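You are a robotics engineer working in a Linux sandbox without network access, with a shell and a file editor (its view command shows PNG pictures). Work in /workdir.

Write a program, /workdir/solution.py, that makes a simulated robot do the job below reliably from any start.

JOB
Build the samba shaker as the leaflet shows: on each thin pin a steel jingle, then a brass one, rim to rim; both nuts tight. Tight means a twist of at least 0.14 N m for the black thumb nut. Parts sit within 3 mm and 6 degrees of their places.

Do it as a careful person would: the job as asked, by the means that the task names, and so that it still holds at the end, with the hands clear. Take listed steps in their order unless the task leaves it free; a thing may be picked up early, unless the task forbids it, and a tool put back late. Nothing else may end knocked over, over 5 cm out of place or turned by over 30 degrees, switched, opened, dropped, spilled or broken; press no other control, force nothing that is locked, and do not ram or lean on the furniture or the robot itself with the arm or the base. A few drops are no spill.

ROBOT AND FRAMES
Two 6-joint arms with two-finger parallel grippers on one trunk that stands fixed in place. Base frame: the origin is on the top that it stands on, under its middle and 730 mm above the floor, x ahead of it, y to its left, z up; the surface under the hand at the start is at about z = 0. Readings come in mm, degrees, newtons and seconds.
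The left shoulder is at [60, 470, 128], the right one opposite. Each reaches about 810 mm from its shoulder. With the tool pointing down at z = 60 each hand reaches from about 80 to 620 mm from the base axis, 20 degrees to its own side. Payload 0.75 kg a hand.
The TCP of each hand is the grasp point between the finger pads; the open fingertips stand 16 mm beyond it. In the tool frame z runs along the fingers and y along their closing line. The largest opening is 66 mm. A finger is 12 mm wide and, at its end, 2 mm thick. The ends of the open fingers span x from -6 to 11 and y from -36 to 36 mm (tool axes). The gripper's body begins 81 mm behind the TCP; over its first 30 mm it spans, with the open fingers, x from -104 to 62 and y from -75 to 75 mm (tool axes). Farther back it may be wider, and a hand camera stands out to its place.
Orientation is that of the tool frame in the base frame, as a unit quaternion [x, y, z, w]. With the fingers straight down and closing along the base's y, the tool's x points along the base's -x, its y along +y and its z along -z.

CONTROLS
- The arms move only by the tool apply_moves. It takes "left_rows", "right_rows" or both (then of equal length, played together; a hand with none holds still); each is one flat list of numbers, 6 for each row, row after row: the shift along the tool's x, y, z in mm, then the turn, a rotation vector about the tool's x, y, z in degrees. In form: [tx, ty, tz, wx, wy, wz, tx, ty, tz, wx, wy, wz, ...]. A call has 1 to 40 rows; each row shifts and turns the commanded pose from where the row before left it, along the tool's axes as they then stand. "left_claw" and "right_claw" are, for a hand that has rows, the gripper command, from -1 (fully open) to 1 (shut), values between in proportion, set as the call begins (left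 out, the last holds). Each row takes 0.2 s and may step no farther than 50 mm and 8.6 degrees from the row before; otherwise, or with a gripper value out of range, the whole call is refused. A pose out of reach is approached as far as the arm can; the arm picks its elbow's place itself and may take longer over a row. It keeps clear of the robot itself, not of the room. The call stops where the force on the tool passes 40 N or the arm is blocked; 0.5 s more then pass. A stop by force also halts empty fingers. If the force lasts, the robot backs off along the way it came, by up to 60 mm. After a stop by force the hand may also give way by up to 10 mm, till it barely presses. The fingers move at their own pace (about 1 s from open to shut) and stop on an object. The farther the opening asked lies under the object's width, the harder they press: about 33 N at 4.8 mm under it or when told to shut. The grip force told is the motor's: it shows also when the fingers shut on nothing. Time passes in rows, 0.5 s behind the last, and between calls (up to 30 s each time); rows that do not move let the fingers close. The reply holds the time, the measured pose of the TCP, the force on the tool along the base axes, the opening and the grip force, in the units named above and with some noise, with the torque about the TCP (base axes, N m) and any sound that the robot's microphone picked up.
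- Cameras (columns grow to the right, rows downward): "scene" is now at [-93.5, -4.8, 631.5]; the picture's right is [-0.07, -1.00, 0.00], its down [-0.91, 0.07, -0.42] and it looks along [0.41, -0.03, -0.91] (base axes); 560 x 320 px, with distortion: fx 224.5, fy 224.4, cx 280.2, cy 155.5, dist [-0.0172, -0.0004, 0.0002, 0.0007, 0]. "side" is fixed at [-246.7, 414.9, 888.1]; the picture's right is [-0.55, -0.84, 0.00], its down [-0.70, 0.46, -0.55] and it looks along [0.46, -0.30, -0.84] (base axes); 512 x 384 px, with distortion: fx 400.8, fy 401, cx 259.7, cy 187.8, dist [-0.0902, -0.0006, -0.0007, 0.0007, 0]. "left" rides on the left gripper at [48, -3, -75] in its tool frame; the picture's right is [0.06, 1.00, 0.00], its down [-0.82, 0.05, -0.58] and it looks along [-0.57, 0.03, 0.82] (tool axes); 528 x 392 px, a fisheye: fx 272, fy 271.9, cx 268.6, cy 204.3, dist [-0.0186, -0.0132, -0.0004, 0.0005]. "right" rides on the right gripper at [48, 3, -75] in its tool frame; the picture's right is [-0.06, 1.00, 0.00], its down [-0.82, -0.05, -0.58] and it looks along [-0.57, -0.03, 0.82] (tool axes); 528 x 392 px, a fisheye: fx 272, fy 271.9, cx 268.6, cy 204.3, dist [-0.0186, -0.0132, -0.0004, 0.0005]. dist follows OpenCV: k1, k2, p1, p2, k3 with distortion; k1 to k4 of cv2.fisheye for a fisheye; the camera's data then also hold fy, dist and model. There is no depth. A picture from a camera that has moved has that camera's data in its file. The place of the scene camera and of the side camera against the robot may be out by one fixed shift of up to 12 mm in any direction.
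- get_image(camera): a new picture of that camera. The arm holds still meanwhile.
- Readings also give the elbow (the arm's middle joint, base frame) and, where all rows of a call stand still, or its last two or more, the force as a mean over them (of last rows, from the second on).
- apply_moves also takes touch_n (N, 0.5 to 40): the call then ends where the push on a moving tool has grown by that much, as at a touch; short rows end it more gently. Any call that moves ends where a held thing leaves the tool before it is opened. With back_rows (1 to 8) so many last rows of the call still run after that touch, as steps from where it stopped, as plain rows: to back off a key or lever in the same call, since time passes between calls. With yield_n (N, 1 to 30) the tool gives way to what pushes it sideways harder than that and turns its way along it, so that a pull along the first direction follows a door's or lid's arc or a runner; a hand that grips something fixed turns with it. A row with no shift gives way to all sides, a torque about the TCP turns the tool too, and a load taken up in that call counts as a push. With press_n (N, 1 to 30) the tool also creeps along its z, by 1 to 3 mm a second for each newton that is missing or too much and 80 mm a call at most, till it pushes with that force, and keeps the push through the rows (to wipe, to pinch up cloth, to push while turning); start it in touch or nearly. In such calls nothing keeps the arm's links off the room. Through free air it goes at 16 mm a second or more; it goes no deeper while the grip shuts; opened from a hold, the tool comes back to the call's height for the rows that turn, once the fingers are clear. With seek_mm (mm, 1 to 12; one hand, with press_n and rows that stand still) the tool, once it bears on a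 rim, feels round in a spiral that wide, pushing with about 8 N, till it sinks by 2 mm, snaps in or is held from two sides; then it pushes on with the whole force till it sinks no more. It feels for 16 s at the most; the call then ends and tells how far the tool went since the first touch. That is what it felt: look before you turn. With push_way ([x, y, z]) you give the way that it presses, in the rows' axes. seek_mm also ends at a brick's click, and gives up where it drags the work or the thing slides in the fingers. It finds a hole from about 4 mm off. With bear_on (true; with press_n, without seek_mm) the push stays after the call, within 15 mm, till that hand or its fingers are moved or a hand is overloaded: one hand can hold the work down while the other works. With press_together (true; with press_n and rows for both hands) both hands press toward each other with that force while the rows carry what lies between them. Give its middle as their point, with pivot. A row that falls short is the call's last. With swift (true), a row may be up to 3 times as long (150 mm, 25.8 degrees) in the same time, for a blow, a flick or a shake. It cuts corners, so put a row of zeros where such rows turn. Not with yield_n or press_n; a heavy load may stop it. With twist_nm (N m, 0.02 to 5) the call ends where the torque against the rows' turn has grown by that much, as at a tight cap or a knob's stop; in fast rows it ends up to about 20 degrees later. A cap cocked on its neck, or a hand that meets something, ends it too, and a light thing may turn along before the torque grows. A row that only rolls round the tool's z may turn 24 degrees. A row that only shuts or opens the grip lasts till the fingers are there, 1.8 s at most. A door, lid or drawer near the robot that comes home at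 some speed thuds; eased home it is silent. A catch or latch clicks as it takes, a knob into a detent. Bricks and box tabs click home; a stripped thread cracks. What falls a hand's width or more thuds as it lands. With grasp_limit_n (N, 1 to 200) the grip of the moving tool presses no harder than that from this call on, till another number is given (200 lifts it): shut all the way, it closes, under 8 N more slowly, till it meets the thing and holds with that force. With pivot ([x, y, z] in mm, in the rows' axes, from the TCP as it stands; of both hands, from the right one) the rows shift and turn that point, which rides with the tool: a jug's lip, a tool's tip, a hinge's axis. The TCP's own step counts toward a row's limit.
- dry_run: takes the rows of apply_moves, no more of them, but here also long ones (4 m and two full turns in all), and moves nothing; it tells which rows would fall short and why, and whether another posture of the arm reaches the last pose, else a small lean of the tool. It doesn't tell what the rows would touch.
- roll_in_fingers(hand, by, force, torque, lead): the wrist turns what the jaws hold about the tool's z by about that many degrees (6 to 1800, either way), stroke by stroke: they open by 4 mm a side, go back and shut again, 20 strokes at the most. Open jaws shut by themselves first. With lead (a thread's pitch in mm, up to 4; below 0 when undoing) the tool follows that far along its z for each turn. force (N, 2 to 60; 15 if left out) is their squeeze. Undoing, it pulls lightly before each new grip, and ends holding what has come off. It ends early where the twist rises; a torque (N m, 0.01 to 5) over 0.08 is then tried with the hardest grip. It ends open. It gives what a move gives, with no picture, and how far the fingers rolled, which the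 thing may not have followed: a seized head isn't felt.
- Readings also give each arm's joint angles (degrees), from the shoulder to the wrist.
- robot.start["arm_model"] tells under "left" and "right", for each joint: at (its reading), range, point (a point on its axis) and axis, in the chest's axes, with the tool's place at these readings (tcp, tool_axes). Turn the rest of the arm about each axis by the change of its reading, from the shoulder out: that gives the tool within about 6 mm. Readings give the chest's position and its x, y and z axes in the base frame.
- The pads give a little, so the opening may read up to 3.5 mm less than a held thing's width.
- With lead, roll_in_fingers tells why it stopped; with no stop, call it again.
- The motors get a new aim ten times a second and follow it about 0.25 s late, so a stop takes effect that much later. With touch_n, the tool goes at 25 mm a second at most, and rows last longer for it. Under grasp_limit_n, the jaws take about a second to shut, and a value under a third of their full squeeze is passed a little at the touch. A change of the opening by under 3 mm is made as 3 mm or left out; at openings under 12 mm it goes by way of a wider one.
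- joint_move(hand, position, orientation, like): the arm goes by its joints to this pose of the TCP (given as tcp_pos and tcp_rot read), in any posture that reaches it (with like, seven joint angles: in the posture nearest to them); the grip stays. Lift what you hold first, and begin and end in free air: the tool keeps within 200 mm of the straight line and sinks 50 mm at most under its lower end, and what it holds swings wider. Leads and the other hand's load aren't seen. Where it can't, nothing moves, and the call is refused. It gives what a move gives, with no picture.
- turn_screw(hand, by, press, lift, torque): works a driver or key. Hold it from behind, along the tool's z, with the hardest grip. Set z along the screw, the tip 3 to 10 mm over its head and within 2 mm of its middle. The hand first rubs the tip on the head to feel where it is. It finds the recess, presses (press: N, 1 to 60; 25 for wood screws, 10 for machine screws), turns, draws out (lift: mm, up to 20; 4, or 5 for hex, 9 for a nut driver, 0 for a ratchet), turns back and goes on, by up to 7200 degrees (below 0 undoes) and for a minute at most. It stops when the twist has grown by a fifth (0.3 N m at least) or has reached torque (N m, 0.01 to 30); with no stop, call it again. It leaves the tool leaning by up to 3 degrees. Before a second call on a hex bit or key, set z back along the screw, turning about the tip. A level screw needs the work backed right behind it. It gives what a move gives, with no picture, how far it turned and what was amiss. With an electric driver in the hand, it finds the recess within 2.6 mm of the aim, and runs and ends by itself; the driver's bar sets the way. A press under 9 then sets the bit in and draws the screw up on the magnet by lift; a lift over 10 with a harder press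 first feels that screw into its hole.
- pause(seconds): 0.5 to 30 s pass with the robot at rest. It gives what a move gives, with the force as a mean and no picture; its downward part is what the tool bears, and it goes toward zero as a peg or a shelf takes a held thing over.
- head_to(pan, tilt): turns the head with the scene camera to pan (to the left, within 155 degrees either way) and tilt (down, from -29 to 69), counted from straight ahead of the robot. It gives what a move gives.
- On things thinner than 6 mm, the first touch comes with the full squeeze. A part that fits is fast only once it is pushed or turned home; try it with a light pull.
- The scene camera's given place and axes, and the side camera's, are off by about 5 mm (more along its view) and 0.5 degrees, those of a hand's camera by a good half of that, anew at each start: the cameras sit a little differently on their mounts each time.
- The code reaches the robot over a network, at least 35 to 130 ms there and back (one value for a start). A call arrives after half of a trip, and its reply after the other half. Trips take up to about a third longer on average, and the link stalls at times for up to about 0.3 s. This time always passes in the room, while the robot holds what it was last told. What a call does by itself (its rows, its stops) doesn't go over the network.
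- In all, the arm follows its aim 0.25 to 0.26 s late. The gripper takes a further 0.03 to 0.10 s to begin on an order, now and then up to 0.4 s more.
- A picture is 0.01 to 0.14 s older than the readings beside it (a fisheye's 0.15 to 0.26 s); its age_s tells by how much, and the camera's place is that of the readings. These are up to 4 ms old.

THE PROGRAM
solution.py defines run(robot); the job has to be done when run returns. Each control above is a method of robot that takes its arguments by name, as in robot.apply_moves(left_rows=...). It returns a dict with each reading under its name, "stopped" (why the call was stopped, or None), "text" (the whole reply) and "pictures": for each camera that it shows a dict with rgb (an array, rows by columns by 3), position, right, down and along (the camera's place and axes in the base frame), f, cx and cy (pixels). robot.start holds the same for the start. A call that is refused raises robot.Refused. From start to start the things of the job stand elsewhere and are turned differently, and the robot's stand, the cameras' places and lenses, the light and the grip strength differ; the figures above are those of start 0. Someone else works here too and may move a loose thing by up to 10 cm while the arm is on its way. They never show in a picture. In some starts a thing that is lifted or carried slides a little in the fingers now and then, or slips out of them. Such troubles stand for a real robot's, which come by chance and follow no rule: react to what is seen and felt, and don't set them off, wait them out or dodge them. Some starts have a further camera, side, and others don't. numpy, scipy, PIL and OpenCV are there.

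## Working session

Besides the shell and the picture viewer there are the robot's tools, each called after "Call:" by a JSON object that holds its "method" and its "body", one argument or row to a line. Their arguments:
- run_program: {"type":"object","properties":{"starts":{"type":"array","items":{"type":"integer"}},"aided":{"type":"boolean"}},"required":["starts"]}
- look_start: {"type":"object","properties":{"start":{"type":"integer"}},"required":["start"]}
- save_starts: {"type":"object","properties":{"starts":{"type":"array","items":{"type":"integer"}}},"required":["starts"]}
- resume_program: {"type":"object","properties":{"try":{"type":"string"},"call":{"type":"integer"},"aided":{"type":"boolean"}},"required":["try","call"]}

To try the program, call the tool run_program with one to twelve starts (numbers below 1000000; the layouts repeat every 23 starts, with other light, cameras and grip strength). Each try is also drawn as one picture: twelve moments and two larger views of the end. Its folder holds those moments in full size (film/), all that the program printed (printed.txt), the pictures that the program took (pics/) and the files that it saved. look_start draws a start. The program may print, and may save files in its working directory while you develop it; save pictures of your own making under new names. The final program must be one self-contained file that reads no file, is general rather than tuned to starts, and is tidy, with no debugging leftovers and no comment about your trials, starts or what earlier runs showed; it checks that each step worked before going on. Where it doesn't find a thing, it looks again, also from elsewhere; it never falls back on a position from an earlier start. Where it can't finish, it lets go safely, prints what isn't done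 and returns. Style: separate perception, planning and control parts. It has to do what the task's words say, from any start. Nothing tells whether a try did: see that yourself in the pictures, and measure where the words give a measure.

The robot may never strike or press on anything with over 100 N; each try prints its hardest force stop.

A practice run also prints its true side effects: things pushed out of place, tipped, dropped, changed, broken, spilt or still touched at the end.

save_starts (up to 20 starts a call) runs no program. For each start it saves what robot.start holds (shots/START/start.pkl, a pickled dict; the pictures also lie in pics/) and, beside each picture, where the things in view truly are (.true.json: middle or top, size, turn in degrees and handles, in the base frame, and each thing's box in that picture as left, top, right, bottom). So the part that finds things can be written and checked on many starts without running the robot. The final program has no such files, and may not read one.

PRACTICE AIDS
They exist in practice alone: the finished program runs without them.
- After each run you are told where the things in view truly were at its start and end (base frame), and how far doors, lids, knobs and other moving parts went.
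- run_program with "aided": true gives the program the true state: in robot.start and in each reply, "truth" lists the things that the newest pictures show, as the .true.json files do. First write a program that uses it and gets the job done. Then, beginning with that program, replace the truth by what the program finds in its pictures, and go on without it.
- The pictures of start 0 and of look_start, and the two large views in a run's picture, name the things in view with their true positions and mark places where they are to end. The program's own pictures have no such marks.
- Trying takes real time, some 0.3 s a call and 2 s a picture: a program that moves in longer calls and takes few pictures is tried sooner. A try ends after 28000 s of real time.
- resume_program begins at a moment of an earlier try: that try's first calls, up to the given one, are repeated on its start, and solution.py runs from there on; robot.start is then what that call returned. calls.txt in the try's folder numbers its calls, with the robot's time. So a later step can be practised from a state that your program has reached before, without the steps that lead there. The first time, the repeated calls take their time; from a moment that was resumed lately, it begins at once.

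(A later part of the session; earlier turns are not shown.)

View /workdir/view/m1.png

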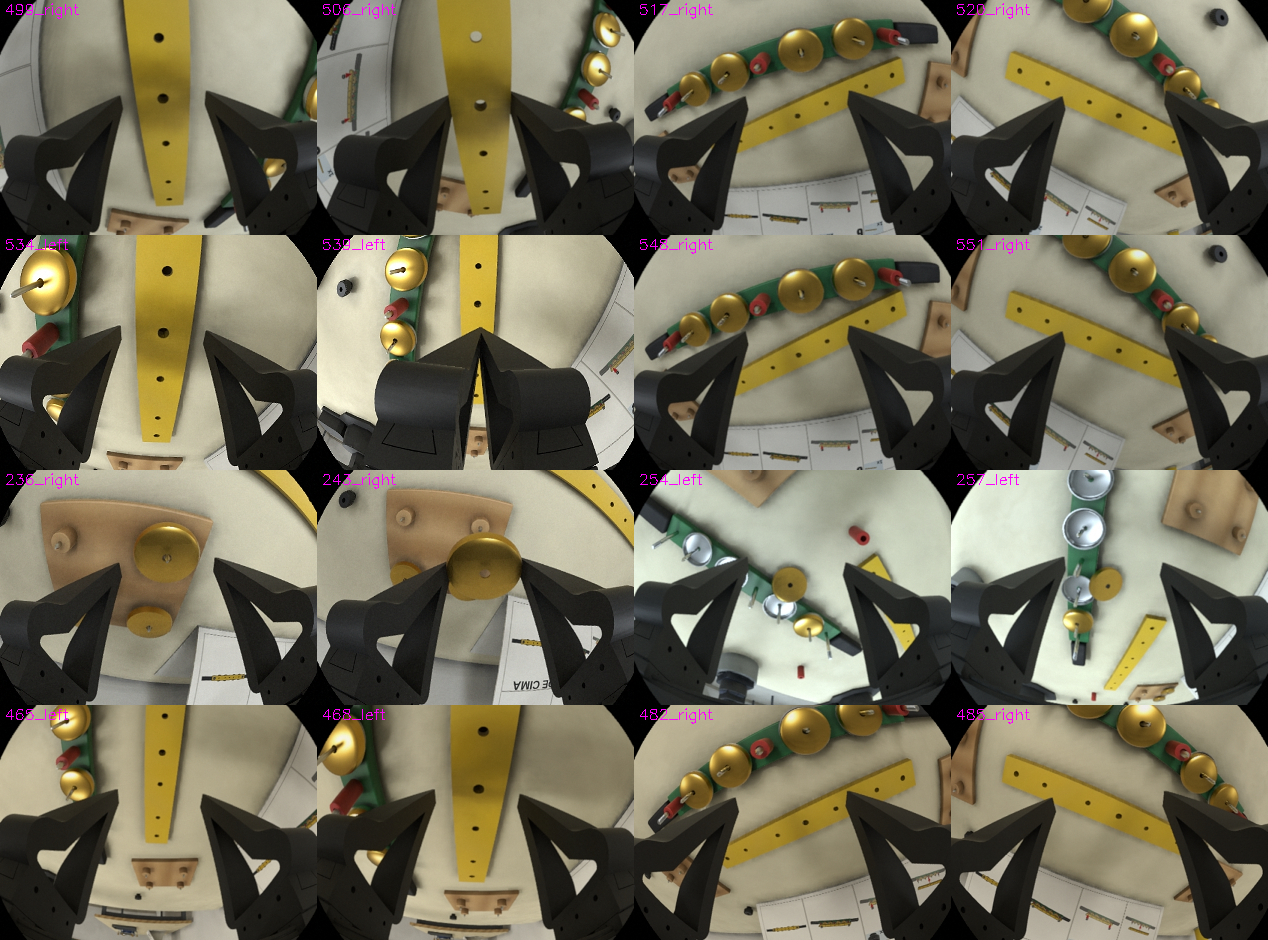

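View /workdir/view/m2.png

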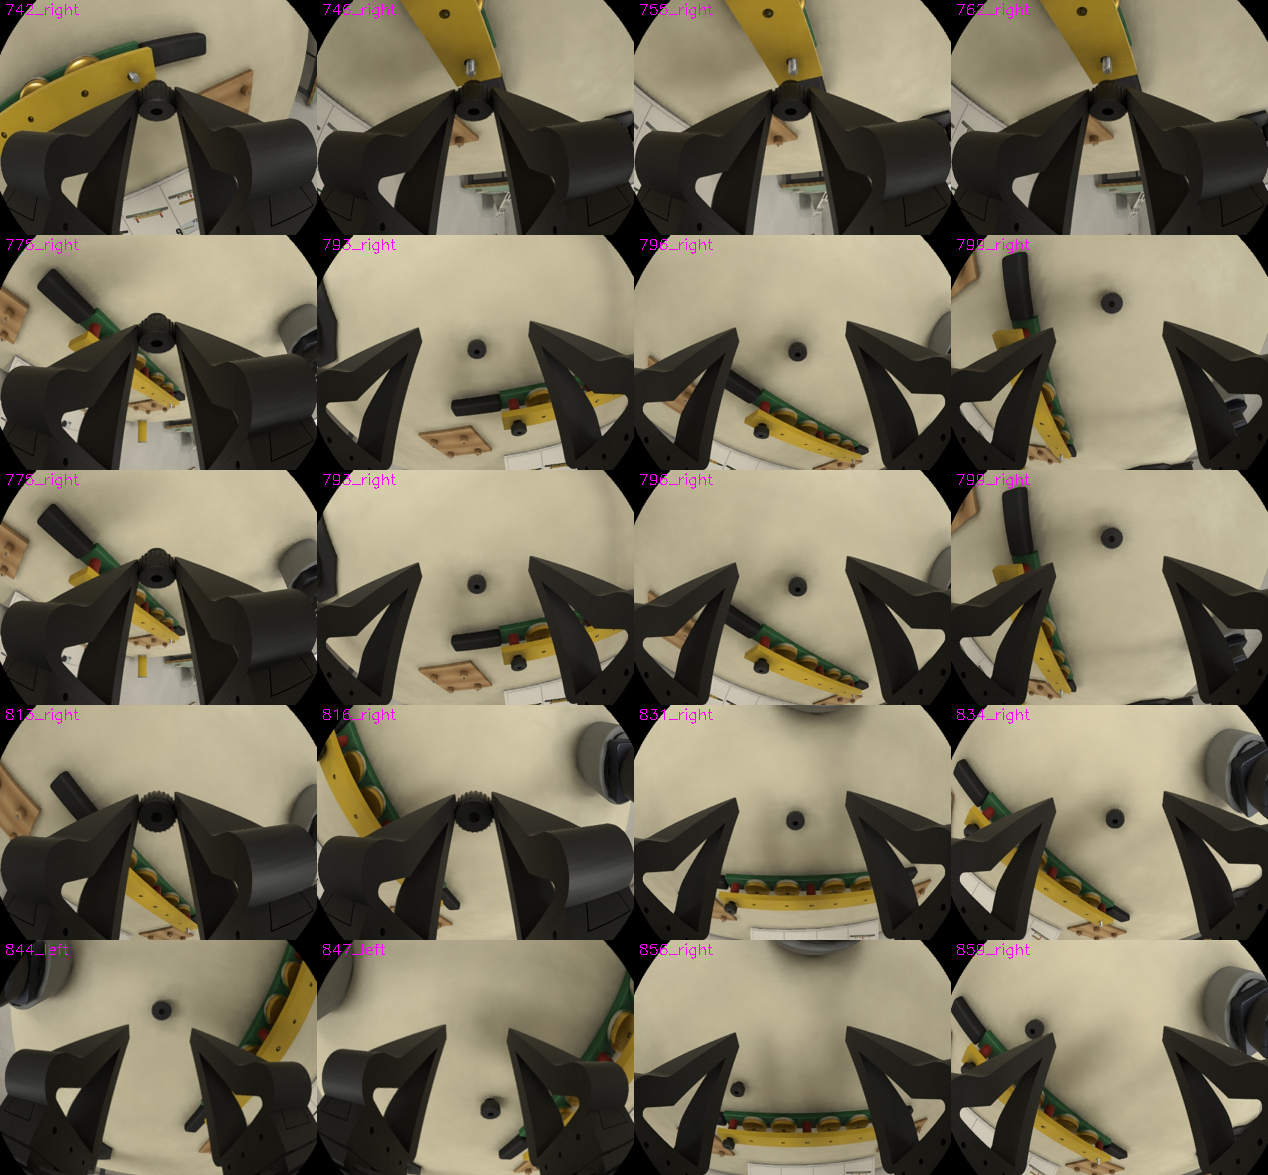

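```bash
cd /workdir && md5sum solution.py dev/solution_034.py && python3 -m py_compile solution.py && wc -l solution.py && grep -nE "open\(|pickle|truth|np\.load|imread|imwrite|np\.save" solution.py | head
```

```text
d9b6b57bc1069f393466d00865addf4e  solution.py
d9b6b57bc1069f393466d00865addf4e  dev/solution_034.py
2270 solution.py
```

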